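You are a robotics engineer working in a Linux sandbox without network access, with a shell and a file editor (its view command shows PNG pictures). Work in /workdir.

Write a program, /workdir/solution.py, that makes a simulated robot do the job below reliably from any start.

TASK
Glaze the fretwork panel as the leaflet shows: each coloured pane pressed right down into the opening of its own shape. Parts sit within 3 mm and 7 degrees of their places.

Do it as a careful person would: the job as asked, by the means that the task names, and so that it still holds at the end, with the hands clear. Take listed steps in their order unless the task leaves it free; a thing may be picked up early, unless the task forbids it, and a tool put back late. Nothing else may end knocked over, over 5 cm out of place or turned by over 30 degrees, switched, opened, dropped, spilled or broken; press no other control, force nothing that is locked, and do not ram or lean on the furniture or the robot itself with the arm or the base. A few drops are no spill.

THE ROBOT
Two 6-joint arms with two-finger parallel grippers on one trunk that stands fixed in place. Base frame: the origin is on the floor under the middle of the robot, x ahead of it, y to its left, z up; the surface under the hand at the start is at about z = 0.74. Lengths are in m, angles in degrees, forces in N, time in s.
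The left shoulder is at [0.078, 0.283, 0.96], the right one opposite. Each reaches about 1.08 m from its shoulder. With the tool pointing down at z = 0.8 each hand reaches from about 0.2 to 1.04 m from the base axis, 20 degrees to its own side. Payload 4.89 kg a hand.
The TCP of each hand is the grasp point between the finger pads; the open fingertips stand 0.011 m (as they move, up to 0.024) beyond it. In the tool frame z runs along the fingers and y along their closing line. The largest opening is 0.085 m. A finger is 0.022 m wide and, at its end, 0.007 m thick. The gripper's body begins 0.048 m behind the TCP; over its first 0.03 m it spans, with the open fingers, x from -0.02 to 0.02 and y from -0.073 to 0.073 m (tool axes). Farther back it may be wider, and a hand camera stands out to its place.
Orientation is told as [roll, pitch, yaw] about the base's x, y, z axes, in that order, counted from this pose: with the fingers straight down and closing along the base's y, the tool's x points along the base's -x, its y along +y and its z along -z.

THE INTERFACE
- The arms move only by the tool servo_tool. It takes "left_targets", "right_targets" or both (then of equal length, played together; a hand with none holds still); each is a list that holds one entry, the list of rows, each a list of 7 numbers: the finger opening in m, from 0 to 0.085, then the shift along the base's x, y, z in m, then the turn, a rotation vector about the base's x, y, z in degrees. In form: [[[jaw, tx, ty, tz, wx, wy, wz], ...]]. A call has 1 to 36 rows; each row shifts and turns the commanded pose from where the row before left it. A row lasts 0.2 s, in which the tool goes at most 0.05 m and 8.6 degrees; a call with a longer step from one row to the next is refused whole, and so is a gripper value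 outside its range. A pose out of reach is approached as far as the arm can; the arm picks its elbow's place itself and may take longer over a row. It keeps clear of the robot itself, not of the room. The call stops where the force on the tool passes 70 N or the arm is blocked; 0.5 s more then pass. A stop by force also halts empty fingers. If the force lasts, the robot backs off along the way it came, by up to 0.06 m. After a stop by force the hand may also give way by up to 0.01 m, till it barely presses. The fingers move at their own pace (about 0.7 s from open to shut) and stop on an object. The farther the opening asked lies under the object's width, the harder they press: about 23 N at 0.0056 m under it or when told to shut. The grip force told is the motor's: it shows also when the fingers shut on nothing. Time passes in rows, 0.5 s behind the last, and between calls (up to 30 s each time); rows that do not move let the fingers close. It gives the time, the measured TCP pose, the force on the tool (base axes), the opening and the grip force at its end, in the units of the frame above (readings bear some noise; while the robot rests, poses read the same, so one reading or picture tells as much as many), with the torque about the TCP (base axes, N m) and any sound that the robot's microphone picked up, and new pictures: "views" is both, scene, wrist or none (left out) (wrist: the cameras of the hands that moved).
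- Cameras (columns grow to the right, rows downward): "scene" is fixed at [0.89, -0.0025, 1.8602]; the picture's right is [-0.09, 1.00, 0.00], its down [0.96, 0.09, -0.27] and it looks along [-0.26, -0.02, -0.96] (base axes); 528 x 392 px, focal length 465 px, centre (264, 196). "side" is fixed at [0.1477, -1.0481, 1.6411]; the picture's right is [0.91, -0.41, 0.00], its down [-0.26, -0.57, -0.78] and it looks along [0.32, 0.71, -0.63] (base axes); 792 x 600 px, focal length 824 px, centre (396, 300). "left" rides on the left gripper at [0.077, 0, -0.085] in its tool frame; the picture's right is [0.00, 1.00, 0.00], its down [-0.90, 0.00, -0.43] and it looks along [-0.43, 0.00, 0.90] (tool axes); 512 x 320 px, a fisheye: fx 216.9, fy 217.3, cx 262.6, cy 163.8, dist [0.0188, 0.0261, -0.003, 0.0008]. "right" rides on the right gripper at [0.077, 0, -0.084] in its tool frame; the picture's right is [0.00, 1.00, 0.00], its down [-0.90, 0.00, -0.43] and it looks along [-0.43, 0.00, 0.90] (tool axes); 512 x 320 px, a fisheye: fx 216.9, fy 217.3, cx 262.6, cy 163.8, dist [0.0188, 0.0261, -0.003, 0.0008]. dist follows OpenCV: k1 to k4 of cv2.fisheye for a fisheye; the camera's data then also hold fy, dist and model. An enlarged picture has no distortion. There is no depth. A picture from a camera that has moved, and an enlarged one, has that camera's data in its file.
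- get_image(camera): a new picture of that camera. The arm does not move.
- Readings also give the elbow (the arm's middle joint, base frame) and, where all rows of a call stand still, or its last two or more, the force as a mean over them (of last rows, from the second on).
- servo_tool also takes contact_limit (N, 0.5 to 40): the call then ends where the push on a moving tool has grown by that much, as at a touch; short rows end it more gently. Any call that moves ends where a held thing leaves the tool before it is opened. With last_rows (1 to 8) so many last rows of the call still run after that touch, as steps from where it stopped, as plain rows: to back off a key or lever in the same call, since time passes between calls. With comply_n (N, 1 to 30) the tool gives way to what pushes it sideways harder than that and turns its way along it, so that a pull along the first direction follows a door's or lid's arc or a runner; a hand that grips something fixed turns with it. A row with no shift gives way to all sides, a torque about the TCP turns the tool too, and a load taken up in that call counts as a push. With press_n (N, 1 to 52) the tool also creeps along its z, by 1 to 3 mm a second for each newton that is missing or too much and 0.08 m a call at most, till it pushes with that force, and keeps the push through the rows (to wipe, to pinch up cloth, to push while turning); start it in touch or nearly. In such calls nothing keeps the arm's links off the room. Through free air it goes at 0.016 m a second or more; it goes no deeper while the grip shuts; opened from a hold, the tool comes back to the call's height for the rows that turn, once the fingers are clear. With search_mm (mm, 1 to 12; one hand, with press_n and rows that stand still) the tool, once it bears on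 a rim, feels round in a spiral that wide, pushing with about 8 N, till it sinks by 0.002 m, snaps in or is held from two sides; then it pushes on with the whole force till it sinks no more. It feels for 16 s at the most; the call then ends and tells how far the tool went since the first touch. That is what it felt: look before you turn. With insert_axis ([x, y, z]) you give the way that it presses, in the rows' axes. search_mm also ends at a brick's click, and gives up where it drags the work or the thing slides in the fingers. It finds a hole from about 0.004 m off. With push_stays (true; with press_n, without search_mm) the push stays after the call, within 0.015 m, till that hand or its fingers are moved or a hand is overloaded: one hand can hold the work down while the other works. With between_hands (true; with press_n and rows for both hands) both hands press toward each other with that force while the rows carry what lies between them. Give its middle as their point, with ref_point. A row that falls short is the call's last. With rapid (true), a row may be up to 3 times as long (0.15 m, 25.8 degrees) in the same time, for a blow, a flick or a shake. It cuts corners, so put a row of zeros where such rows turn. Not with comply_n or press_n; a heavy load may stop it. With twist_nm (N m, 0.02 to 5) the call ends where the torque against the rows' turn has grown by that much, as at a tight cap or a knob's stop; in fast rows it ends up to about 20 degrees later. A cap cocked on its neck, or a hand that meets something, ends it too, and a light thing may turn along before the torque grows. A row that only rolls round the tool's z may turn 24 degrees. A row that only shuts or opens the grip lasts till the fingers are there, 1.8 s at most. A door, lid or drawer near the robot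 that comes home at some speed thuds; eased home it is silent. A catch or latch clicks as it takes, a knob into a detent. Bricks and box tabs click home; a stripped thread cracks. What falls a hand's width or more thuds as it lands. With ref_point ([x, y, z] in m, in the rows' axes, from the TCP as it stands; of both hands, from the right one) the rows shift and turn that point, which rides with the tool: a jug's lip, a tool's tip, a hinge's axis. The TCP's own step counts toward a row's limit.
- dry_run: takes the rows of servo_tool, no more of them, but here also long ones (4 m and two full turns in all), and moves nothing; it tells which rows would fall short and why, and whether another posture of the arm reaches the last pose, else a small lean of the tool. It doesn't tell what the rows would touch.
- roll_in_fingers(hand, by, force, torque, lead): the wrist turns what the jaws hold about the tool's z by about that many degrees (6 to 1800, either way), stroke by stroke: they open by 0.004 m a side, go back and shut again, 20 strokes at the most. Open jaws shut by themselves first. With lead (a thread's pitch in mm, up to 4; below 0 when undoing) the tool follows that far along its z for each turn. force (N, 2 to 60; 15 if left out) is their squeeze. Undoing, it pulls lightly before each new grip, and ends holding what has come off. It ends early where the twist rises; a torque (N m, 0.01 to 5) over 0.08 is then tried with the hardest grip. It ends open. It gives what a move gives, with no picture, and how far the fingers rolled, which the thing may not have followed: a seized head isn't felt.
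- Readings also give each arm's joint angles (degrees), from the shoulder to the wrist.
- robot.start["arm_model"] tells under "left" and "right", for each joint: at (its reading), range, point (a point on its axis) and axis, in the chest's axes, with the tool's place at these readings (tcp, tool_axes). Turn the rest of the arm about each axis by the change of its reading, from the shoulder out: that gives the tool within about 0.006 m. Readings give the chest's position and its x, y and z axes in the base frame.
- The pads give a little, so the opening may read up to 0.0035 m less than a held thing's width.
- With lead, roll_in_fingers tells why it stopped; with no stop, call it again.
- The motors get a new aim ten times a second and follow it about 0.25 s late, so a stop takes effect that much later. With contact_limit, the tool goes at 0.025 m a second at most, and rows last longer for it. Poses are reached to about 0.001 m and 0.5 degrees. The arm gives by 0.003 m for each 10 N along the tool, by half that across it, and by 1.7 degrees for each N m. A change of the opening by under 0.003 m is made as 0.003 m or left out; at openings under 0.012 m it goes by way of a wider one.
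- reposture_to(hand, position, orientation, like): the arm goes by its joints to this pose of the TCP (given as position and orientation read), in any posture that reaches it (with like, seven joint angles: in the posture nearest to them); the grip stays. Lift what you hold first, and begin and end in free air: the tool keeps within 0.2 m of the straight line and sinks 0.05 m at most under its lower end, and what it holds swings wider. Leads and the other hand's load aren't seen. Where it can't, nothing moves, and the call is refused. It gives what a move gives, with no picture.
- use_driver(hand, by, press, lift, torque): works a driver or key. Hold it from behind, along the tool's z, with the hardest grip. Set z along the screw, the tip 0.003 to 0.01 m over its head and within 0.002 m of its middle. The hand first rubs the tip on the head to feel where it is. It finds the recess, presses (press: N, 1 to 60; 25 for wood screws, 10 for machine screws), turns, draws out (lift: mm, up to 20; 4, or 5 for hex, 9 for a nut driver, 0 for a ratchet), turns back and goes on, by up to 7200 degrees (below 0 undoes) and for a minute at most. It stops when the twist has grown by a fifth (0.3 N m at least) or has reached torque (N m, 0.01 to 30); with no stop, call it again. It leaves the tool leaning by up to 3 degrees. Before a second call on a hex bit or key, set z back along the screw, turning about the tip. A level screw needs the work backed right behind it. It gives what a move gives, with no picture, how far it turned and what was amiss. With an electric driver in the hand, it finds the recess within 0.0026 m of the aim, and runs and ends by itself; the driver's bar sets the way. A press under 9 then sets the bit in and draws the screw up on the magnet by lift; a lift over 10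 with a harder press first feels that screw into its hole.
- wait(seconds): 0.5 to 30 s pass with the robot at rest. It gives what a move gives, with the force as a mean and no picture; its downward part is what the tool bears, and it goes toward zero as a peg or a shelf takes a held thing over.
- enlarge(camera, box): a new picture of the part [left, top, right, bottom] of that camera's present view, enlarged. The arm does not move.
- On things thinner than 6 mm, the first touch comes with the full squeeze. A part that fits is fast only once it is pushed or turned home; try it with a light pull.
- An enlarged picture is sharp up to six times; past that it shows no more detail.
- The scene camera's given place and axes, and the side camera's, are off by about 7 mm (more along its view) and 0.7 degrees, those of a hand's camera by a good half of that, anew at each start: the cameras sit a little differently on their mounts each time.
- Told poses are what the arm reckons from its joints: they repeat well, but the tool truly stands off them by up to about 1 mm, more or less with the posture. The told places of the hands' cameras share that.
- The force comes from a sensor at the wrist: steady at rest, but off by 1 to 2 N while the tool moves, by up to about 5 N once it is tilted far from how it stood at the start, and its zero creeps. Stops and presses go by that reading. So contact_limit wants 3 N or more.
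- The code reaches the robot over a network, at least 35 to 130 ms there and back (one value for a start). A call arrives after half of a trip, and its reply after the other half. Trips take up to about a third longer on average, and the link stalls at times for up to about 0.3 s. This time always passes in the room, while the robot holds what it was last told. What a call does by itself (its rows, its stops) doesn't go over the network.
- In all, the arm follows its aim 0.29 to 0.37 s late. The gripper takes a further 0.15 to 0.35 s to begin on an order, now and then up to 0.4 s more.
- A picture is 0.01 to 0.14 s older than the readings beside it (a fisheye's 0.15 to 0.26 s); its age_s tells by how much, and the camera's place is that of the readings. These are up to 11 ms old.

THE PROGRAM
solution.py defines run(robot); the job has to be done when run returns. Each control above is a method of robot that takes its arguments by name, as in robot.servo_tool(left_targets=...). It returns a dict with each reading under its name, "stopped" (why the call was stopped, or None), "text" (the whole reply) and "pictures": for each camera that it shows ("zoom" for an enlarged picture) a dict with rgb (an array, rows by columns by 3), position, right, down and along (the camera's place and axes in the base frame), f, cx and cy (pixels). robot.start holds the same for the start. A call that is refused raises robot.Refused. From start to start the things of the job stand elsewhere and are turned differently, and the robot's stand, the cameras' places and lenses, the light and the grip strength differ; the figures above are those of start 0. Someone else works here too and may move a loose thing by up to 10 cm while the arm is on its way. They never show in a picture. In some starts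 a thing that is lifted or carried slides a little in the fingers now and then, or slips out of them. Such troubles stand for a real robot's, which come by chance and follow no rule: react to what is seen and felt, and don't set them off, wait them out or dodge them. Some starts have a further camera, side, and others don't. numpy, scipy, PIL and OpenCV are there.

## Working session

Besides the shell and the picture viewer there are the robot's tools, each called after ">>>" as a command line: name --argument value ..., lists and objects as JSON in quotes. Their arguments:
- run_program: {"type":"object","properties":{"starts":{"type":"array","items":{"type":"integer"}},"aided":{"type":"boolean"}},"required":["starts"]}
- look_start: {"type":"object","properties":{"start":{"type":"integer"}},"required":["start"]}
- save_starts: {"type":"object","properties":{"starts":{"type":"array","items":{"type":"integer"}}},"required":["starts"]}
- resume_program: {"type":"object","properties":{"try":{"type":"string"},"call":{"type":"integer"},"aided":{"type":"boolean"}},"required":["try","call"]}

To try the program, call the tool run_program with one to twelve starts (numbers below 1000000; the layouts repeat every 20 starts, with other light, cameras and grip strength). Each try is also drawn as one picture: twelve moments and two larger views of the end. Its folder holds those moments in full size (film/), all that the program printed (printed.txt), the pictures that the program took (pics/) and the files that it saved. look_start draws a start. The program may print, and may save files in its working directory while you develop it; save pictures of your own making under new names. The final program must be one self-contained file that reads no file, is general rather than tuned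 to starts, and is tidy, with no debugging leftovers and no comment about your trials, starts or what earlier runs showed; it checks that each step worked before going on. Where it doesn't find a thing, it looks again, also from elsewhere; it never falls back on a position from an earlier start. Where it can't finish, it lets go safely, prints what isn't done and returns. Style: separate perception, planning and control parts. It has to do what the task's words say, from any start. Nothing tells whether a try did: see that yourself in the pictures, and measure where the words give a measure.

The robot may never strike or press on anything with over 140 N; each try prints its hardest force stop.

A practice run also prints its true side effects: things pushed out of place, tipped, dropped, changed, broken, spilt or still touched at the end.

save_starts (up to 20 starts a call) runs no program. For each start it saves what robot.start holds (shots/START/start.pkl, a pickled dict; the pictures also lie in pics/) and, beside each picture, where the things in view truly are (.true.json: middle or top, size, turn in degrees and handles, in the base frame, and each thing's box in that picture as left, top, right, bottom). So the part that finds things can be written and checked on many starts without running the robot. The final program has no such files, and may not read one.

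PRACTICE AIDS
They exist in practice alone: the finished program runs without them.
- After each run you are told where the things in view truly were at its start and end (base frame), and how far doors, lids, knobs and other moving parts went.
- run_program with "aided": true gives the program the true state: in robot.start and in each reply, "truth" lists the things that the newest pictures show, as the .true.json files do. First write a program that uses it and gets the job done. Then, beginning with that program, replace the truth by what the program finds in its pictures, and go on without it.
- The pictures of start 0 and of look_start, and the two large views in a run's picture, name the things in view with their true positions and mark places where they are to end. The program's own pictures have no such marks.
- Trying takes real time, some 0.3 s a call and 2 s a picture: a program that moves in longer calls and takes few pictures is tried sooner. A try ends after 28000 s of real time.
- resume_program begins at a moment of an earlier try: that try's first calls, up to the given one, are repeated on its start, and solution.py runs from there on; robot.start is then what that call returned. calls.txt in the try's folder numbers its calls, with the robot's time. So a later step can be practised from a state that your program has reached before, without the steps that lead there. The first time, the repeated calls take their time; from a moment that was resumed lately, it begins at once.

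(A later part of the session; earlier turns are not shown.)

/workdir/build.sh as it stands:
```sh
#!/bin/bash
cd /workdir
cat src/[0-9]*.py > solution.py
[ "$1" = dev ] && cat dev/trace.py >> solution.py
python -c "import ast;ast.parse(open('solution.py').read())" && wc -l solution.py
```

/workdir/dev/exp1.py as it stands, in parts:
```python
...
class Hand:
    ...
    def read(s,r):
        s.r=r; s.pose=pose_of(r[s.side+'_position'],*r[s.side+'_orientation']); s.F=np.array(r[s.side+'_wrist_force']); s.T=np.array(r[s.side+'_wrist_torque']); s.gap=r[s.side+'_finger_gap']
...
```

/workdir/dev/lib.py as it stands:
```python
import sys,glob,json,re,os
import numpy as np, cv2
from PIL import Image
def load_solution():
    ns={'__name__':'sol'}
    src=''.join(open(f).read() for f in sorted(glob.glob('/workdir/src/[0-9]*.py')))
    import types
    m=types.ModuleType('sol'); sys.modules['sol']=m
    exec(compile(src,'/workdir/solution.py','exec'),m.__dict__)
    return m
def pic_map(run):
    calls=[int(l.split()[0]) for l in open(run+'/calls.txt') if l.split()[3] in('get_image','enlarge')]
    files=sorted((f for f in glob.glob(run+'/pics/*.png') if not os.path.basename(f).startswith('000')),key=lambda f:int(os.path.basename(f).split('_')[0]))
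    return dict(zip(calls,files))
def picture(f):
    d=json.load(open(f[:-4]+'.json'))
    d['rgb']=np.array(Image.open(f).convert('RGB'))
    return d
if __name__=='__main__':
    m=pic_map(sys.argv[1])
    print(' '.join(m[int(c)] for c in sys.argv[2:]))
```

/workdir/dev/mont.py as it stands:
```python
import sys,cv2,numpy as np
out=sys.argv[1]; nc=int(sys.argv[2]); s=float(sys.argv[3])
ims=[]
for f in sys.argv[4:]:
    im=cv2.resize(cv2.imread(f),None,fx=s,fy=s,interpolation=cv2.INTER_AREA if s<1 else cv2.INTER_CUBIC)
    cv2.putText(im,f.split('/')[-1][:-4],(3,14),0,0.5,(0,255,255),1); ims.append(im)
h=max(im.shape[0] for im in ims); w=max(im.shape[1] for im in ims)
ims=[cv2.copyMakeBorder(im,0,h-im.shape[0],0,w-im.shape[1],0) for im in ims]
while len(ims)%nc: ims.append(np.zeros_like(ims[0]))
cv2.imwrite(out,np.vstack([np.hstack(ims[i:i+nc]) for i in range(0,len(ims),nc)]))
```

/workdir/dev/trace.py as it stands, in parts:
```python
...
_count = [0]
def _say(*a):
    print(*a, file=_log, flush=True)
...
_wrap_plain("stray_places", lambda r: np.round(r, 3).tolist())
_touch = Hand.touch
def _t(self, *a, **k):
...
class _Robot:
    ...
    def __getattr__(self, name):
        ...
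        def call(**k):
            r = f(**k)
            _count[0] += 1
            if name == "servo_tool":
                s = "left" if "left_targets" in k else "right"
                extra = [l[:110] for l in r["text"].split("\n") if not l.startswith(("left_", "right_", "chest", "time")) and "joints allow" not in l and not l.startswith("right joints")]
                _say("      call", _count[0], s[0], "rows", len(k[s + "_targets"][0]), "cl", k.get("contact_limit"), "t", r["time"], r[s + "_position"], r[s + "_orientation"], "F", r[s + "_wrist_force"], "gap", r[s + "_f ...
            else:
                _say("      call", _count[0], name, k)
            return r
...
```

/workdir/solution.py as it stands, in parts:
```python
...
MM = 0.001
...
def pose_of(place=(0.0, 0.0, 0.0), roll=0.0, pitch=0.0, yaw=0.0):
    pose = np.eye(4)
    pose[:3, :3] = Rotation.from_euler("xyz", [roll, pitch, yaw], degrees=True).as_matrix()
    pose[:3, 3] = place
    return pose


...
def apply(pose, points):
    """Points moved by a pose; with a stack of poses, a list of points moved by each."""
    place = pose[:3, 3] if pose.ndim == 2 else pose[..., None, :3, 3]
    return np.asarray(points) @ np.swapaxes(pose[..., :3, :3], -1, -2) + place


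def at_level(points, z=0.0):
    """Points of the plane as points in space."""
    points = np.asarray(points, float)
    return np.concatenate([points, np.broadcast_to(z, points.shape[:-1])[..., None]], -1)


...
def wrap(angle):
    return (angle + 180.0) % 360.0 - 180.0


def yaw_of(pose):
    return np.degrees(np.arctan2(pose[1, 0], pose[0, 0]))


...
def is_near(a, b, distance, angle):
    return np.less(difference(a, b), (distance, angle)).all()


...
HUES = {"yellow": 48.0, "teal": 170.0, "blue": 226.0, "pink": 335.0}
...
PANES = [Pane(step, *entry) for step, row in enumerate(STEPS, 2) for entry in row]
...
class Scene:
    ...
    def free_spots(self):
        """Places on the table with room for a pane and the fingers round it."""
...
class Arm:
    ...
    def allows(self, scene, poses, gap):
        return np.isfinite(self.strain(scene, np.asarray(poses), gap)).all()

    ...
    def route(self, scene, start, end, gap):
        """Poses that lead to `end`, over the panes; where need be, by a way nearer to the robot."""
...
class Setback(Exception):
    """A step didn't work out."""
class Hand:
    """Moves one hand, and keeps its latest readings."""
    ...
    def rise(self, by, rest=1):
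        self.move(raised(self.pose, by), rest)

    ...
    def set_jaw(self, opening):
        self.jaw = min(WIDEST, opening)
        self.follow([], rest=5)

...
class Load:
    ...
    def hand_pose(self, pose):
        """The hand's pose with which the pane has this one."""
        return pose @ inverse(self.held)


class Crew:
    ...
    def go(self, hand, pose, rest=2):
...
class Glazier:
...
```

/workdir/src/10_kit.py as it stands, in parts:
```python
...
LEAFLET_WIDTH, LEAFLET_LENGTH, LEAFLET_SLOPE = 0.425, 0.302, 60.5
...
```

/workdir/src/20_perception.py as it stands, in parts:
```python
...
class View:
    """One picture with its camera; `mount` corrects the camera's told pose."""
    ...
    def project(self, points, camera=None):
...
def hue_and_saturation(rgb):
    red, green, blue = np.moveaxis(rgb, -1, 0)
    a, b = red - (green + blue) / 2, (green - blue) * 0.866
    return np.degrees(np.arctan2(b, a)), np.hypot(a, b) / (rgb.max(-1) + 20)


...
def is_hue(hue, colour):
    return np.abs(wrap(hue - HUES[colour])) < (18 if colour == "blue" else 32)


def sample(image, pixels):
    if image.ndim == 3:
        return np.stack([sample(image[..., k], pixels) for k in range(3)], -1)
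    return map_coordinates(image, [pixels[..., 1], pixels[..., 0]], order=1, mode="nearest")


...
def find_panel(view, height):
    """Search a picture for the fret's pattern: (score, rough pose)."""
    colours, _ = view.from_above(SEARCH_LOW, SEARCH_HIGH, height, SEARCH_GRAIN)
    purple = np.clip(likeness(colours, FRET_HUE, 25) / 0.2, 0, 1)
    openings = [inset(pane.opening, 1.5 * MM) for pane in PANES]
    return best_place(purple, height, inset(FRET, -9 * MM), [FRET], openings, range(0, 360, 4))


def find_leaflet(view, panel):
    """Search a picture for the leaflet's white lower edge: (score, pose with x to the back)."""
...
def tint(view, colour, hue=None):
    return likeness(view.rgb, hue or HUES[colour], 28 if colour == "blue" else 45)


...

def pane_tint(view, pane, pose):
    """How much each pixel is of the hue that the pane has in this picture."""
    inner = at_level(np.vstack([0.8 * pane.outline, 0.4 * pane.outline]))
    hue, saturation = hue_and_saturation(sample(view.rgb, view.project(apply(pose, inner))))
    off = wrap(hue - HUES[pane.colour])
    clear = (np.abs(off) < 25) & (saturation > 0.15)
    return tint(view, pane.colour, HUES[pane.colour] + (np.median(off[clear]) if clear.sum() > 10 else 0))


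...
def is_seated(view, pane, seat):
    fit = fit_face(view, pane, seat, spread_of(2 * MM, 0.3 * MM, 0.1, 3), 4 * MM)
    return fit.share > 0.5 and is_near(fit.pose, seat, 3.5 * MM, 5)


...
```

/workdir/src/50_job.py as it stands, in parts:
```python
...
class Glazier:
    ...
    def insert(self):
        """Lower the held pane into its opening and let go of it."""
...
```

>>> run_program --starts '[104,105]'

```text
start 104: the program ran to its end; ended at 732 s after 374 calls; force stops 0; side effects: none; picture: runs/011_start104/film.png
truly, at the start (base frame, m): fretwork panel middle [0.657, -0.043, 0.752], turned -94.0 degrees; blue pane middle [0.675, -0.264, 0.75], turned -148.0 degrees; yellow pane middle [0.797, -0.375, 0.75], turned -43.0 degrees; teal pane middle [0.475, -0.364, 0.75], turned -81.0 degrees; pink pane middle [0.562, 0.277, 0.75], turned -89.0 degrees; teal pane middle [0.687, -0.363, 0.75], turned -79.0 degrees; pink pane middle [0.505, 0.387, 0.75], turned -81.0 degrees; blue pane middle [0.785, -0.269, 0.75], turned 2.0 degrees; yellow pane middle [0.593, -0.513, 0.75], turned -16.0 degrees; yellow pane middle [0.47, 0.117, 0.75], turned -75.0 degrees; blue pane middle [0.653, 0.293, 0.75], turned -53.0 degrees; pink pane middle [0.765, 0.32, 0.75], turned -118.0 degrees; teal pane middle [0.755, 0.161, 0.75], turned -171.0 degrees; pink pane middle [0.718, -0.488, 0.75], turned -32.0 degrees; teal pane middle [0.712, 0.431, 0.75], turned 129.0 degrees; yellow pane middle [0.672, 0.173, 0.75], turned -118.0 degrees
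truly, at the end (base frame, m): fretwork panel middle [0.657, -0.043, 0.752], turned -94.0 degrees; blue pane middle [0.582, 0.063, 0.766], turned -94.0 degrees; yellow pane middle [0.576, -0.019, 0.766], turned -94.0 degrees; teal pane middle [0.567, -0.096, 0.766], turned -94.0 degrees; pink pane middle [0.559, -0.155, 0.766], turned -94.0 degrees; teal pane middle [0.638, 0.06, 0.766], turned -94.0 degrees; pink pane middle [0.632, -0.024, 0.766], turned -95.0 degrees; blue pane middle [0.63, -0.096, 0.766], turned -94.0 degrees; yellow pane middle [0.621, -0.154, 0.766], turned -94.0 degrees; yellow pane middle [0.71, 0.059, 0.766], turned -94.0 degrees; blue pane middle [0.681, -0.008, 0.766], turned -95.0 degrees; pink pane middle [0.688, -0.088, 0.766], turned -94.0 degrees; teal pane middle [0.682, -0.159, 0.766], turned -94.0 degrees; pink pane middle [0.751, 0.068, 0.766], turned -94.0 degrees; teal pane middle [0.741, 0.0, 0.766], turned -95.0 degrees; yellow pane middle [0.734, -0.07, 0.766], turned -94.0 degrees
All panes are pressed into their openings.

start 105: the program ran to its end; ended at 806 s after 394 calls; force stops 0; side effects: none; picture: runs/011_start105/film.png
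truly, at the start (base frame, m): fretwork panel middle [0.788, -0.139, 0.752], turned -86.0 degrees; blue pane middle [0.776, -0.389, 0.75], turned -159.0 degrees; yellow pane middle [0.884, -0.454, 0.75], turned -86.0 degrees; teal pane middle [0.512, -0.357, 0.75], turned 164.0 degrees; pink pane middle [0.667, 0.217, 0.75], turned -104.0 degrees; teal pane middle [0.783, -0.488, 0.75], turned -74.0 degrees; pink pane middle [0.75, 0.309, 0.75], turned 63.0 degrees; blue pane middle [0.869, -0.347, 0.75], turned -10.0 degrees; yellow pane middle [0.648, -0.533, 0.75], turned -147.0 degrees; yellow pane middle [0.627, 0.111, 0.75], turned -92.0 degrees; blue pane middle [0.819, 0.2, 0.75], turned -53.0 degrees; pink pane middle [0.931, 0.184, 0.75], turned -133.0 degrees; teal pane middle [0.858, 0.07, 0.75], turned -170.0 degrees; pink pane middle [0.827, -0.608, 0.75], turned 63.0 degrees; teal pane middle [0.844, 0.291, 0.75], turned -113.0 degrees; yellow pane middle [0.767, 0.081, 0.75], turned -118.0 degrees
truly, at the end (base frame, m): fretwork panel middle [0.788, -0.139, 0.752], turned -86.0 degrees; blue pane middle [0.698, -0.044, 0.766], turned -86.0 degrees; yellow pane middle [0.704, -0.126, 0.766], turned -86.0 degrees; teal pane middle [0.706, -0.205, 0.766], turned -86.0 degrees; pink pane middle [0.707, -0.263, 0.766], turned -86.0 degrees; teal pane middle [0.753, -0.039, 0.766], turned -86.0 degrees; pink pane middle [0.76, -0.122, 0.766], turned -86.0 degrees; blue pane middle [0.768, -0.195, 0.766], turned -86.0 degrees; yellow pane middle [0.768, -0.255, 0.766], turned -86.0 degrees; yellow pane middle [0.825, -0.03, 0.766], turned -86.0 degrees; blue pane middle [0.807, -0.101, 0.766], turned -86.0 degrees; pink pane middle [0.824, -0.178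, 0.766], turned -86.0 degrees; teal pane middle [0.83, -0.251, 0.766], turned -86.0 degrees; pink pane middle [0.865, -0.015, 0.766], turned -86.0 degrees; teal pane middle [0.865, -0.083, 0.766], turned -86.0 degrees; yellow pane middle [0.866, -0.154, 0.766], turned -86.0 degrees
The pink pane of step 3: it isn't where it was.
All panes are pressed into their openings.
```

```bash
cd /workdir; for r in 104 105; do grep -h "touch" runs/011_start$r/trace.txt | awk '{printf "%s%s ", substr($2,1,1), $3}'; echo; sed -n '/inspect/,$p' runs/011_start$r/trace.txt | grep -v call | cut -c1-120; done; grep -h "fit_panel" runs/011_start10*/trace.txt | awk '{printf "%s ", $3}'; echo;  grep -h "fit_face" runs/011_start10*/trace.txt | awk '{printf "%s ", $3}'; echo; grep -h "fit_held" runs/011_start10*/trace.txt | awk '{printf "%s ", $3}'; echo; grep -h "fit_lying" runs/011_start10*/trace.txt | awk '{printf "%s ", $3}'
```

```text
l-0.8 r-0.5 l-0.2 l-0.2 r-0.5 l0.0 l-0.2 l-0.3 l-0.2 r-0.3 r-0.4 l-0.3 r-0.3 l-0.2 r-0.4 r-0.3 r-0.2 
  inspect
  view_panel
    fit_panel share 0.98 n 882 (0.6580 -0.0439 0.7634 y-94.0 t0.0) moved [0.1 0.  0.7] 0.1 0.0
    fit_face share 0.83 n 164 (0.7407 -0.1499 0.7756 y-94.2 t0.0) moved [-0.3  1.2 -0. ] -0.2 0.0
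    fit_face share 1.00 n 191 (0.7396 -0.0674 0.7749 y-93.8 t0.1) moved [-0.1  1.2 -0.8] 0.2 0.1
    fit_face share 1.00 n 190 (0.7459 -0.0003 0.7750 y-94.2 t0.1) moved [ 0.3  0.2 -0.7] -0.2 0.1
    fit_face share 0.96 n 131 (0.7557 0.0718 0.7753 y-94.0 t0.1) moved [-1.7 -0.  -0.3] 0.0 0.1
    fit_face share 1.00 n 162 (0.6838 -0.1633 0.7750 y-93.9 t0.1) moved [-0.1  0.3 -0.7] 0.1 0.1
    fit_face share 1.00 n 194 (0.6876 -0.0903 0.7749 y-93.7 t0.1) moved [ 0.9  0.6 -0.8] 0.3 0.1
    fit_face share 1.00 n 171 (0.6824 -0.0079 0.7752 y-94.3 t0.0) moved [ 0.2  0.5 -0.5] -0.3 0.0
    fit_face share 1.00 n 186 (0.7043 0.0585 0.7750 y-93.3 t0.1) moved [-1.2  0.6 -0.6] 0.7 0.1
    fit_face share 0.99 n 178 (0.6213 -0.1556 0.7749 y-94.2 t0.1) moved [ 0.   0.5 -0.7] -0.2 0.1
    fit_face share 0.87 n 151 (0.6278 -0.0973 0.7751 y-94.0 t0.0) moved [-0.5  0.6 -0.6] 0.0 0.0
    fit_face share 0.92 n 173 (0.6311 -0.0277 0.7750 y-94.2 t0.0) moved [-0.3 -0.3 -0.6] -0.2 0.0
    fit_face share 0.99 n 216 (0.6404 0.0633 0.7747 y-93.4 t0.1) moved [-0.5  0.7 -0.9] 0.6 0.1
    fit_face share 0.68 n 81 (0.5584 -0.1582 0.7754 y-94.4 t0.0) moved [ 0.4 -0.5 -0.3] -0.3 0.0
    fit_face share 0.97 n 185 (0.5677 -0.0958 0.7748 y-93.7 t0.1) moved [ 0.6 -0.6 -0.9] 0.4 0.1
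    fit_face share 0.99 n 193 (0.5749 -0.0185 0.7748 y-93.7 t0.1) moved [ 0.3 -0.4 -0.8] 0.3 0.1
    fit_face share 0.99 n 210 (0.5784 0.0612 0.7751 y-93.7 t0.0) moved [-0.9 -0.5 -0.6] 0.3 0.0
r0.3 r0.0 r0.2 l0.6 r0.5 r0.5 r0.2 l0.0 r0.2 r0.0 r0.1 l0.1 r0.1 r-0.1 r0.1 r0.0 r0.0 
  inspect
  view_panel
    fit_panel share 0.98 n 898 (0.7884 -0.1375 0.7635 y-85.8 t0.1) moved [ 0.2 -0.1  0.9] 0.2 0.1
    fit_face share 0.98 n 195 (0.8853 -0.2310 0.7754 y-85.9 t0.0) moved [ 0.1  1.2 -0.2] -0.1 0.0
    fit_face share 1.00 n 191 (0.8712 -0.1489 0.7749 y-86.3 t0.1) moved [-0.4 -0.1 -0.7] -0.5 0.1
    fit_face share 1.00 n 190 (0.8699 -0.0813 0.7749 y-86.2 t0.1) moved [-0.2  1.  -0.7] -0.4 0.1
    fit_face share 0.96 n 130 (0.8698 -0.0092 0.7753 y-85.8 t0.1) moved [-1.5  1.2 -0.3] -0.0 0.1
    fit_face share 1.00 n 162 (0.8313 -0.2533 0.7749 y-85.8 t0.1) moved [ 1.2  0.7 -0.7] -0.0 0.1
    fit_face share 1.00 n 194 (0.8238 -0.1785 0.7749 y-85.6 t0.0) moved [ 0.2  0.1 -0.7] 0.3 0.0
    fit_face share 1.00 n 171 (0.8077 -0.0981 0.7749 y-86.1 t0.0) moved [ 0.1  0.9 -0.7] -0.3 0.0
    fit_face share 1.00 n 186 (0.8193 -0.0302 0.7749 y-85.4 t0.1) moved [-0.6  0.2 -0.7] 0.4 0.1
    fit_face share 1.00 n 179 (0.7679 -0.2545 0.7748 y-86.1 t0.1) moved [ 1.2  0.3 -0.7] -0.3 0.1
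    fit_face share 0.87 n 150 (0.7658 -0.1950 0.7749 y-86.0 t0.0) moved [-0.1  0.3 -0.7] -0.2 0.0
    fit_face share 1.00 n 189 (0.7590 -0.1249 0.7747 y-85.9 t0.0) moved [-0.7 -0.8 -0.8] -0.1 0.0
    fit_face share 1.00 n 219 (0.7549 -0.0333 0.7745 y-85.6 t0.1) moved [-1.2 -0.  -1.1] 0.2 0.1
    fit_face share 0.68 n 81 (0.7058 -0.2646 0.7753 y-86.3 t0.0) moved [ 0.2 -0.7 -0.3] -0.5 0.0
    fit_face share 1.00 n 190 (0.7070 -0.2020 0.7746 y-86.2 t0.1) moved [ 0.9 -0.  -1. ] -0.4 0.1
    fit_face share 0.99 n 194 (0.7024 -0.1240 0.7746 y-85.9 t0.1) moved [ 0.  -0.6 -1. ] -0.1 0.1
    fit_face share 0.73 n 156 (0.6947 -0.0444 0.7751 y-85.8 t0.0) moved [-1.2 -0.4 -0.4] -0.0 0.0
0.99 0.99 0.97 0.99 0.99 0.99 0.97 1.00 1.00 0.99 1.00 0.96 0.99 1.00 0.98 0.94 1.00 1.00 0.99 0.98 0.96 0.95 0.98 1.00 0.98 0.99 0.99 0.97 1.00 0.99 0.98 0.95 0.99 1.00 0.97 0.98 0.99 0.91 0.99 0.97 1.00 0.92 0.95 0.97 1.00 0.99 0.92 0.93 0.95 0.99 0.98 
0.89 1.00 0.98 1.00 1.00 1.00 0.74 1.00 0.99 0.82 1.00 0.99 1.00 1.00 1.00 0.88 0.83 1.00 1.00 0.96 1.00 1.00 1.00 1.00 0.99 0.87 0.92 0.99 0.68 0.97 0.99 0.99 0.88 1.00 0.99 1.00 0.78 0.43 1.00 0.65 1.00 1.00 0.83 1.00 1.00 0.99 0.93 1.00 0.79 0.98 1.00 1.00 0.96 1.00 1.00 1.00 1.00 1.00 0.87 1.00 1.00 0.68 1.00 0.99 0.73 
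0.98 0.96 0.95 0.83 0.96 0.96 0.98 0.82 0.96 0.92 0.91 0.91 0.79 0.97 0.95 1.00 0.86 0.93 0.95 0.83 0.94 0.97 0.94 0.92 0.90 0.84 0.88 0.99 0.82 0.90 0.97 1.00 
1.00 1.00 1.00 1.00 1.00 1.00 0.98 1.00 1.00 0.99 1.00 0.99 1.00 1.00 1.00 1.00 1.00 1.00 1.00 0.99 1.00 0.00 0.99 1.00 0.96 1.00 1.00 0.98 1.00 1.00 1.00 1.00 1.00 1.00 
```

View /workdir/runs/011_start105/film.png

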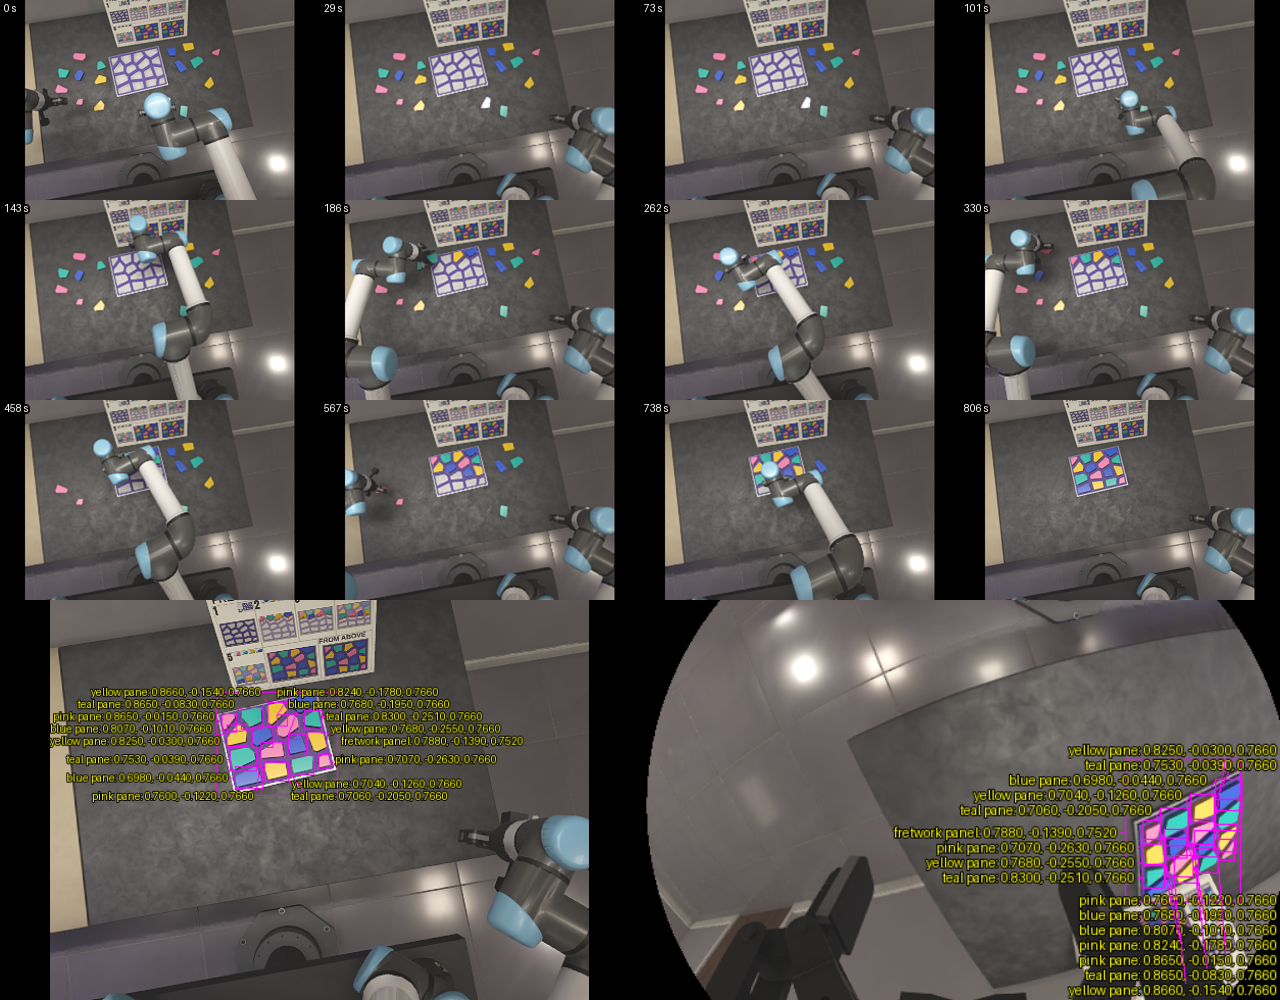

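```bash
cd /workdir; python - <<'EOF'
p='/workdir/src/20_perception.py'; s=open(p).read()
s=s.replace('''def pane_tint(view, pane, pose):
    """How much each pixel is of the hue that the pane has in this picture."""
    inner = at_level(np.vstack([0.8 * pane.outline, 0.4 * pane.outline]))
    hue, saturation = hue_and_saturation(sample(view.rgb, view.project(apply(pose, inner))))
    off = wrap(hue - HUES[pane.colour])
    clear = (np.abs(off) < 25) & (saturation > 0.15)
    return tint(view, pane.colour, HUES[pane.colour] + (np.median(off[clear]) if clear.sum() > 10 else 0))
''','''def face_hues(view, pane, pose):
    """The hues at points all over a pane's top, and which of them are of its colour."""
    inner = at_level(np.vstack([0.8 * pane.outline, 0.4 * pane.outline]))
    hue, saturation = hue_and_saturation(sample(view.rgb, view.project(apply(pose, inner))))
    return hue, is_hue(hue, pane.colour) & (saturation > 0.15)


def pane_tint(view, pane, pose):
    """How much each pixel is of the hue that the pane has in this picture."""
    hues, own = face_hues(view, pane, pose)
    off = np.median(wrap(hues[own] - HUES[pane.colour])) if own.sum() > 10 else 0.0
    return tint(view, pane.colour, HUES[pane.colour] + off)
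''')
s=s.replace('''    return fit.share > 0.5 and is_near(fit.pose, seat, 3.5 * MM, 5)''','''    coloured = face_hues(view, pane, seat)[1].mean() > 0.3
    return coloured and fit.share > 0.5 and is_near(fit.pose, seat, 3.5 * MM, 5)''')
open(p,'w').write(s)
p='/workdir/dev/trace.py'; s=open(p).read()
s=s.replace('''_touch = Hand.touch''','''_is_seated = is_seated
def is_seated(view, pane, seat):
    r = _is_seated(view, pane, seat)
    _say("    is_seated #%d" % PANES.index(pane), r, "colour %.2f" % face_hues(view, pane, seat)[1].mean())
    return r
_touch = Hand.touch''')
s=s.replace('''            _count[0] += 1
''','''            _count[0] += 1
            if r.get("truth"):
                odd = [(t["name"], t["centre"], t["yaw"], t.get("tilt")) for t in r["truth"] if t["name"].endswith(" pane") and (t.get("tilt") or 0) > 3]
                if odd:
                    _say("      truth odd", odd)
''')
open(p,'w').write(s)
EOF
cat > dev/exp_drop.py <<'EOF'

_insert = Glazier.insert
_dropped = set()
def _faulty(self):
    scene, load = self.scene, self.load
    hand, pane = load.hand, load.pane
    rng = np.random.default_rng(int(abs(scene.leaflet[0, 3]) * 1e4) % 1000 * 16 + PANES.index(pane))
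    if pane in _dropped or rng.random() > 0.6:
        return _insert(self)
    _dropped.add(pane)
    for _ in range(200):
        mode = rng.choice(4, p=[0.4, 0.2, 0.15, 0.25])
        pitch, more = 0.0, 0.0
        if mode == 0:
            spot = apply(scene.panel, np.array([rng.uniform(-0.14, 0.14), rng.uniform(-0.1, 0.11), 0]))
        elif mode == 1:
            spot = apply(scene.panel, np.array([rng.choice([-1, 1]) * rng.uniform(0.145, 0.17), rng.uniform(-0.1, 0.11), 0]))
        elif mode == 2 and scene.loose:
            spot = list(scene.loose.values())[-1][:3, 3] + rng.uniform(-0.03, 0.03, 3)
        else:
            spots = scene.free_spots()
            spot, pitch, more = spots[rng.integers(len(spots))], rng.choice([-65, 65]), 0.03
        now = load.pose
        goal = load.hand_pose(pose_of((*spot[:2], now[2, 3] + more), yaw=yaw_of(now) + rng.uniform(-30, 30))) @ pose_of(pitch=pitch)
        if hand.arm.allows(scene, goal, hand.gap) and hand.arm.route(scene, hand.pose, goal, hand.gap):
            break
    else:
        return _insert(self)
    self.crew.go(hand, goal, rest=1)
    hand.set_jaw(hand.gap + 0.012)
    hand.rise(0.05)
    hand.set_jaw(0.0)
    _say("  INJECT mode", mode)
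    raise Setback("injected drop %d" % mode)
Glazier.insert = _faulty
EOF
./build.sh dev; cat dev/exp_drop.py >> solution.py
```

```text
1907 solution.py
```

>>> run_program --starts '[107,109]' --aided true

```text
start 107: the program crashed; ended at 60 s after 28 calls; force stops 0; side effects: none; picture: runs/012_start107/film.png
truly, at the start (base frame, m): fretwork panel middle [0.77, -0.103, 0.752], turned -88.0 degrees; blue pane middle [0.78, -0.312, 0.75], turned -147.0 degrees; yellow pane middle [0.961, -0.382, 0.75], turned -105.0 degrees; teal pane middle [0.591, -0.431, 0.75], turned -118.0 degrees; pink pane middle [0.632, 0.237, 0.75], turned -88.0 degrees; teal pane middle [0.759, -0.406, 0.75], turned -83.0 degrees; pink pane middle [0.754, 0.312, 0.75], turned 87.0 degrees; blue pane middle [0.872, -0.31, 0.75], turned -30.0 degrees; yellow pane middle [0.651, -0.521, 0.75], turned -119.0 degrees; yellow pane middle [0.678, 0.125, 0.75], turned -104.0 degrees; blue pane middle [0.765, 0.211, 0.75], turned -60.0 degrees; pink pane middle [0.947, 0.231, 0.75], turned -122.0 degrees; teal pane middle [0.87, 0.11, 0.75], turned -169.0 degrees; pink pane middle [0.841, -0.457, 0.75], turned -92.0 degrees; teal pane middle [0.859, 0.301, 0.75], turned -100.0 degrees; yellow pane middle [0.786, 0.115, 0.75], turned -120.0 degrees
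truly, at the end (base frame, m): fretwork panel middle [0.77, -0.103, 0.752], turned -88.0 degrees; blue pane middle [0.78, -0.312, 0.75], turned -147.0 degrees; yellow pane middle [0.961, -0.382, 0.75], turned -105.0 degrees; teal pane middle [0.591, -0.431, 0.75], turned -118.0 degrees; pink pane middle [0.632, 0.237, 0.75], turned -88.0 degrees; teal pane middle [0.759, -0.406, 0.75], turned -83.0 degrees; pink pane middle [0.754, 0.312, 0.75], turned 87.0 degrees; blue pane middle [0.872, -0.31, 0.75], turned -30.0 degrees; yellow pane middle [0.651, -0.521, 0.75], turned -119.0 degrees; yellow pane middle [0.678, 0.125, 0.75], turned -104.0 degrees; blue pane middle [0.765, 0.211, 0.75], turned -60.0 degrees; pink pane middle [0.947, 0.231, 0.75], turned -122.0 degrees; teal pane middle [0.87, 0.11, 0.75], turned -169.0 degrees; pink pane middle [0.841, -0.457, 0.75], turned -92.0 degrees; teal pane middle [0.859, 0.301, 0.75], turned -100.0 degrees; yellow pane middle [0.786, 0.115, 0.75], turned -120.0 degrees
Traceback (most recent call last):
  File "solution.py", line 1907, in run
    _run(_Robot(robot))
    ~~~~^^^^^^^^^^^^^^^
  File "solution.py", line 1818, in run
    glazier.glaze()
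    ~~~~~~~~~~~~~^^
  File "solution.py", line 1799, in glaze
    if not self.persist("Getting my bearings", self.surveyor.get_bearings, 3):
           ~~~~~~~~~~~~^^^^^^^^^^^^^^^^^^^^^^^^^^^^^^^^^^^^^^^^^^^^^^^^^^^^^^
  File "solution.py", line 1747, in persist
    if step():
       ~~~~^^
  File "solution.py", line 1463, in get_bearings
    self.feel_panel_height()
    ~~~~~~~~~~~~~~~~~~~~~~^^
  File "solution.py", line 1861, in outer
    return inner(self, *a, **k)
  File "solution.py", line 1515, in feel_panel_height
    arm, over = plan_touch(scene, self.crew.arms, pane)
                ~~~~~~~~~~^^^^^^^^^^^^^^^^^^^^^^^^^^^^^
  File "solution.py", line 1149, in plan_touch
    arm, grip = min(options, key=options.get)
                ~~~^^^^^^^^^^^^^^^^^^^^^^^^^^
ValueError: min() iterable argument is empty

start 109: the program ran to its end; ended at 1715 s after 802 calls; force stops 0; side effects: none; picture: runs/012_start109/film.png
truly, at the start (base frame, m): fretwork panel middle [0.782, 0.052, 0.752], turned -95.0 degrees; blue pane middle [0.775, -0.164, 0.75], turned -148.0 degrees; yellow pane middle [0.973, -0.26, 0.75], turned -5.0 degrees; teal pane middle [0.676, -0.228, 0.75], turned -59.0 degrees; pink pane middle [0.692, 0.374, 0.75], turned -65.0 degrees; teal pane middle [0.775, -0.266, 0.75], turned -90.0 degrees; pink pane middle [0.664, 0.516, 0.75], turned -77.0 degrees; blue pane middle [0.903, -0.185, 0.75], turned 7.0 degrees; yellow pane middle [0.553, -0.282, 0.75], turned -154.0 degrees; yellow pane middle [0.596, 0.23, 0.75], turned -67.0 degrees; blue pane middle [0.82, 0.394, 0.75], turned -74.0 degrees; pink pane middle [0.906, 0.387, 0.75], turned -101.0 degrees; teal pane middle [0.862, 0.265, 0.75], turned -130.0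 degrees; pink pane middle [0.891, -0.31, 0.75], turned -51.0 degrees; teal pane middle [0.864, 0.509, 0.75], turned 14.0 degrees; yellow pane middle [0.773, 0.277, 0.75], turned -114.0 degrees
truly, at the end (base frame, m): fretwork panel middle [0.782, 0.052, 0.752], turned -95.0 degrees; blue pane middle [0.707, 0.158, 0.766], turned -95.0 degrees; yellow pane middle [0.701, 0.079, 0.766], turned -95.0 degrees; teal pane middle [0.691, 0.0, 0.766], turned -95.0 degrees; pink pane middle [0.683, -0.06, 0.766], turned -95.0 degrees; teal pane middle [0.763, 0.156, 0.766], turned -94.0 degrees; pink pane middle [0.757, 0.072, 0.766], turned -95.0 degrees; blue pane middle [0.754, -0.001, 0.766], turned -95.0 degrees; yellow pane middle [0.743, -0.06, 0.766], turned -95.0 degrees; yellow pane middle [0.834, 0.154, 0.766], turned -95.0 degrees; blue pane middle [0.805, 0.087, 0.766], turned -95.0 degrees; pink pane middle [0.812, 0.007, 0.766], turned -94.0 degrees; teal pane middle [0.805, -0.064, 0.766], turned -95.0 degrees; pink pane middle [0.877, 0.162, 0.766], turned -95.0 degrees; teal pane middle [0.867, 0.096, 0.766], turned -95.0 degrees; yellow pane middle [0.857, 0.024, 0.766], turned -95.0 degrees
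The teal pane of step 2: injected drop 0.
The pink pane of step 2: injected drop 1.
The pink pane of step 3: injected drop 0.
The blue pane of step 3: injected drop 0.
The yellow pane of step 4: injected drop 0.
The teal pane of step 4: injected drop 3.
The pink pane of step 5: injected drop 3.
The teal pane of step 5: injected drop 0.
The blue pane of step 5: injected drop 3.
All panes are pressed into their openings.
```

```bash
cd /workdir; cut -c1-170 runs/012_start107/trace.txt | grep -v "servo\| rows "; python dev/lib.py runs/012_start107 $(grep get_image runs/012_start107/trace.txt | awk '{print $2}') | xargs python dev/mont.py /tmp/a.png 3 1
```

```text
    find_panel 0.87 (0.7780 -0.1040 0.7630 y-88.0 t0.0)
    find_panel 0.65 (0.7660 -0.1010 0.7630 y-88.0 t0.0)
    find_panel 0.54 (0.7690 -0.1010 0.7630 y-88.0 t0.0)
    find_panel 0.48 (0.7780 -0.1100 0.7630 y-88.5 t0.0)
      call 3 get_image {'camera': 'right'}
    find_panel 0.86 (0.7630 -0.1040 0.7630 y-87.5 t0.0)
      call 5 get_image {'camera': 'right'}
    find_leaflet 0.73 (0.9520 -0.0410 0.7400 y-7.5 t0.0)
  calibrate
      call 7 enlarge {'camera': 'right', 'box': [155, 0, 376, 202]}
    find_panel 0.85 (0.7690 -0.0980 0.7630 y-87.5 t0.0)
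    fit_panel share 0.99 n 1577 (0.7695 -0.0983 0.7667 y-87.5 t0.4) moved [0.3 0.5 3.7] 0.0 0.4
      call 9 enlarge {'camera': 'right', 'box': [159, 0, 381, 189]}
    find_panel 0.91 (0.7660 -0.1040 0.7630 y-87.5 t0.0)
    fit_panel share 0.99 n 1726 (0.7653 -0.1041 0.7666 y-87.5 t0.3) moved [ 0.1 -0.7  3.6] -0.0 0.3
      call 11 enlarge {'camera': 'right', 'box': [159, 0, 392, 171]}
    find_panel 0.83 (0.7660 -0.1040 0.7630 y-87.5 t0.0)
    fit_panel share 0.97 n 1743 (0.7648 -0.1042 0.7643 y-87.4 t0.2) moved [ 0.2 -1.2  1.3] 0.1 0.2
      call 13 enlarge {'camera': 'right', 'box': [177, 0, 360, 192]}
    find_panel 0.78 (0.7690 -0.1100 0.7630 y-87.5 t0.0)
    fit_panel share 1.00 n 1466 (0.7700 -0.1098 0.7662 y-87.5 t0.4) moved [-0.2  1.   3.2] -0.0 0.4
    calibrate [0.1 2.9 4.4] (0.7711 -0.1040 0.7640 y-87.7 t0.0) 0.10
  calibrate
      call 16 enlarge {'camera': 'left', 'box': [133, 0, 354, 208]}
    find_panel 0.72 (0.7690 -0.1040 0.7640 y-87.5 t0.0)
    fit_panel share 0.99 n 1609 (0.7691 -0.1052 0.7591 y-87.6 t0.2) moved [ 1.2  0.1 -4.9] -0.1 0.2
      call 18 enlarge {'camera': 'left', 'box': [135, 0, 381, 198]}
    find_panel 0.73 (0.7690 -0.1040 0.7640 y-87.5 t0.0)
    fit_panel share 0.99 n 1723 (0.7713 -0.1060 0.7592 y-87.6 t0.1) moved [ 2.1  2.2 -4.8] -0.1 0.1
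      call 20 enlarge {'camera': 'left', 'box': [131, 0, 379, 173]}
    find_panel 0.73 (0.7690 -0.1040 0.7640 y-87.5 t0.0)
    fit_panel share 0.96 n 1750 (0.7720 -0.1064 0.7603 y-87.6 t0.2) moved [ 2.5  2.9 -3.7] -0.1 0.2
      call 22 enlarge {'camera': 'left', 'box': [142, 0, 387, 209]}
    find_panel 0.74 (0.7720 -0.1040 0.7640 y-87.5 t0.0)
    fit_panel share 0.99 n 1632 (0.7726 -0.1039 0.7592 y-87.6 t0.0) moved [-0.1  0.6 -4.8] -0.1 0.0
    calibrate [ 1.5  0.5 -3.1] (0.7704 -0.1040 0.7622 y-87.6 t0.0) 0.09
      call 25 get_image {'camera': 'right'}
    find_leaflet 0.70 (0.9580 -0.0470 0.7392 y-7.5 t0.0)
      call 27 get_image {'camera': 'right'}
    find_leaflet 0.79 (0.6460 0.4900 0.7392 y-11.0 t0.0)
  feel_panel_height
```

View /tmp/a.png

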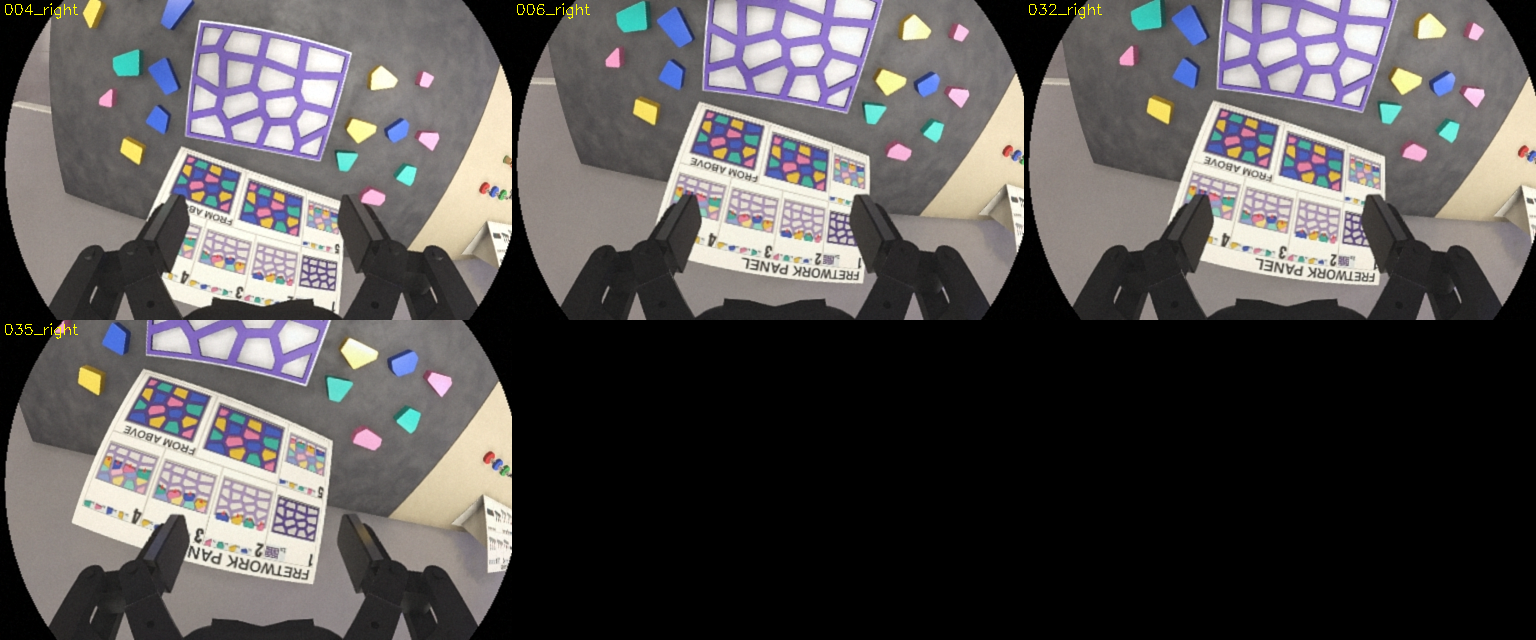

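```bash
cd /workdir; cat > dev/t.py <<'EOF'
import sys,pickle; sys.path.insert(0,'dev')
from lib import *
S=load_solution(); globals().update(vars(S))
ims=[]
def rect(v,L):
    u,w=np.meshgrid(np.arange(0.25,-0.25,-0.001),np.arange(0.32,-0.02,-0.001))
    s=np.radians(LEAFLET_SLOPE)
    P=apply(L,np.dstack([w*np.cos(s),u,w*np.sin(s)]))
    return cv2.remap(v.rgb,np.float32(v.project(P)),None,cv2.INTER_LINEAR)
for i in range(20):
    d=pickle.load(open(f'shots/{i}/start.pkl','rb'))
    v=View(d['pictures']['scene']); s,T=find_panel(v,0.763); s2,L=find_leaflet(v,T)
    print(i,round(s2,2),np.round(L[:2,3]-T[:2,3],3),round(yaw_of(L),1),round(yaw_of(T)+90,1))
    if i in(0,3,7,11): ims.append(rect(v,L))
for f in ('006','035'):
    ims.append(rect(View(picture(f'runs/012_start107/pics/{f}_right.png')),pose_of((0.952,-0.041,0.74),yaw=-7.5)))
cv2.imwrite('/tmp/a.png',np.vstack([np.hstack(ims[:3]),np.hstack(ims[3:])])[:,:,::-1])
EOF
python dev/t.py
```

```text
0 0.73 [ 0.168 -0.045] -1.5 -2.0
1 0.88 [0.162 0.057] -0.5 6.0
2 0.91 [0.174 0.036] 0.5 -2.0
3 0.92 [0.204 0.   ] 4.5 1.5
4 0.91 [0.183 0.024] -3.0 -3.5
5 0.91 [ 0.165 -0.105] -0.5 3.5
6 0.89 [0.171 0.045] -2.5 -1.5
7 0.91 [0.189 0.051] -7.5 2.5
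8 0.59 [ 0.156 -0.036] -2.5 2.5
9 0.88 [0.174 0.048] 3.5 -5.5
10 0.86 [ 0.249 -0.036] 3.0 -73.0
11 0.88 [0.21  0.045] 2.0 260.0
12 0.87 [0.222 0.084] 0.5 -2.0
13 0.85 [0.222 0.   ] 4.5 -0.0
14 0.79 [ 0.192 -0.033] 1.0 -2.5
15 0.9 [ 0.237 -0.021] -4.0 3.5
16 0.89 [0.195 0.048] -3.5 5.0
17 0.82 [ 0.174 -0.075] 2.0 -0.0
18 0.91 [0.192 0.051] 0.5 5.0
19 0.87 [ 0.159 -0.009] 2.5 -0.0[ WARN:0@7.911] global loadsave.cpp:1063 imwrite_ Unsupported depth image for selected encoder is fallbacked to CV_8U.
```

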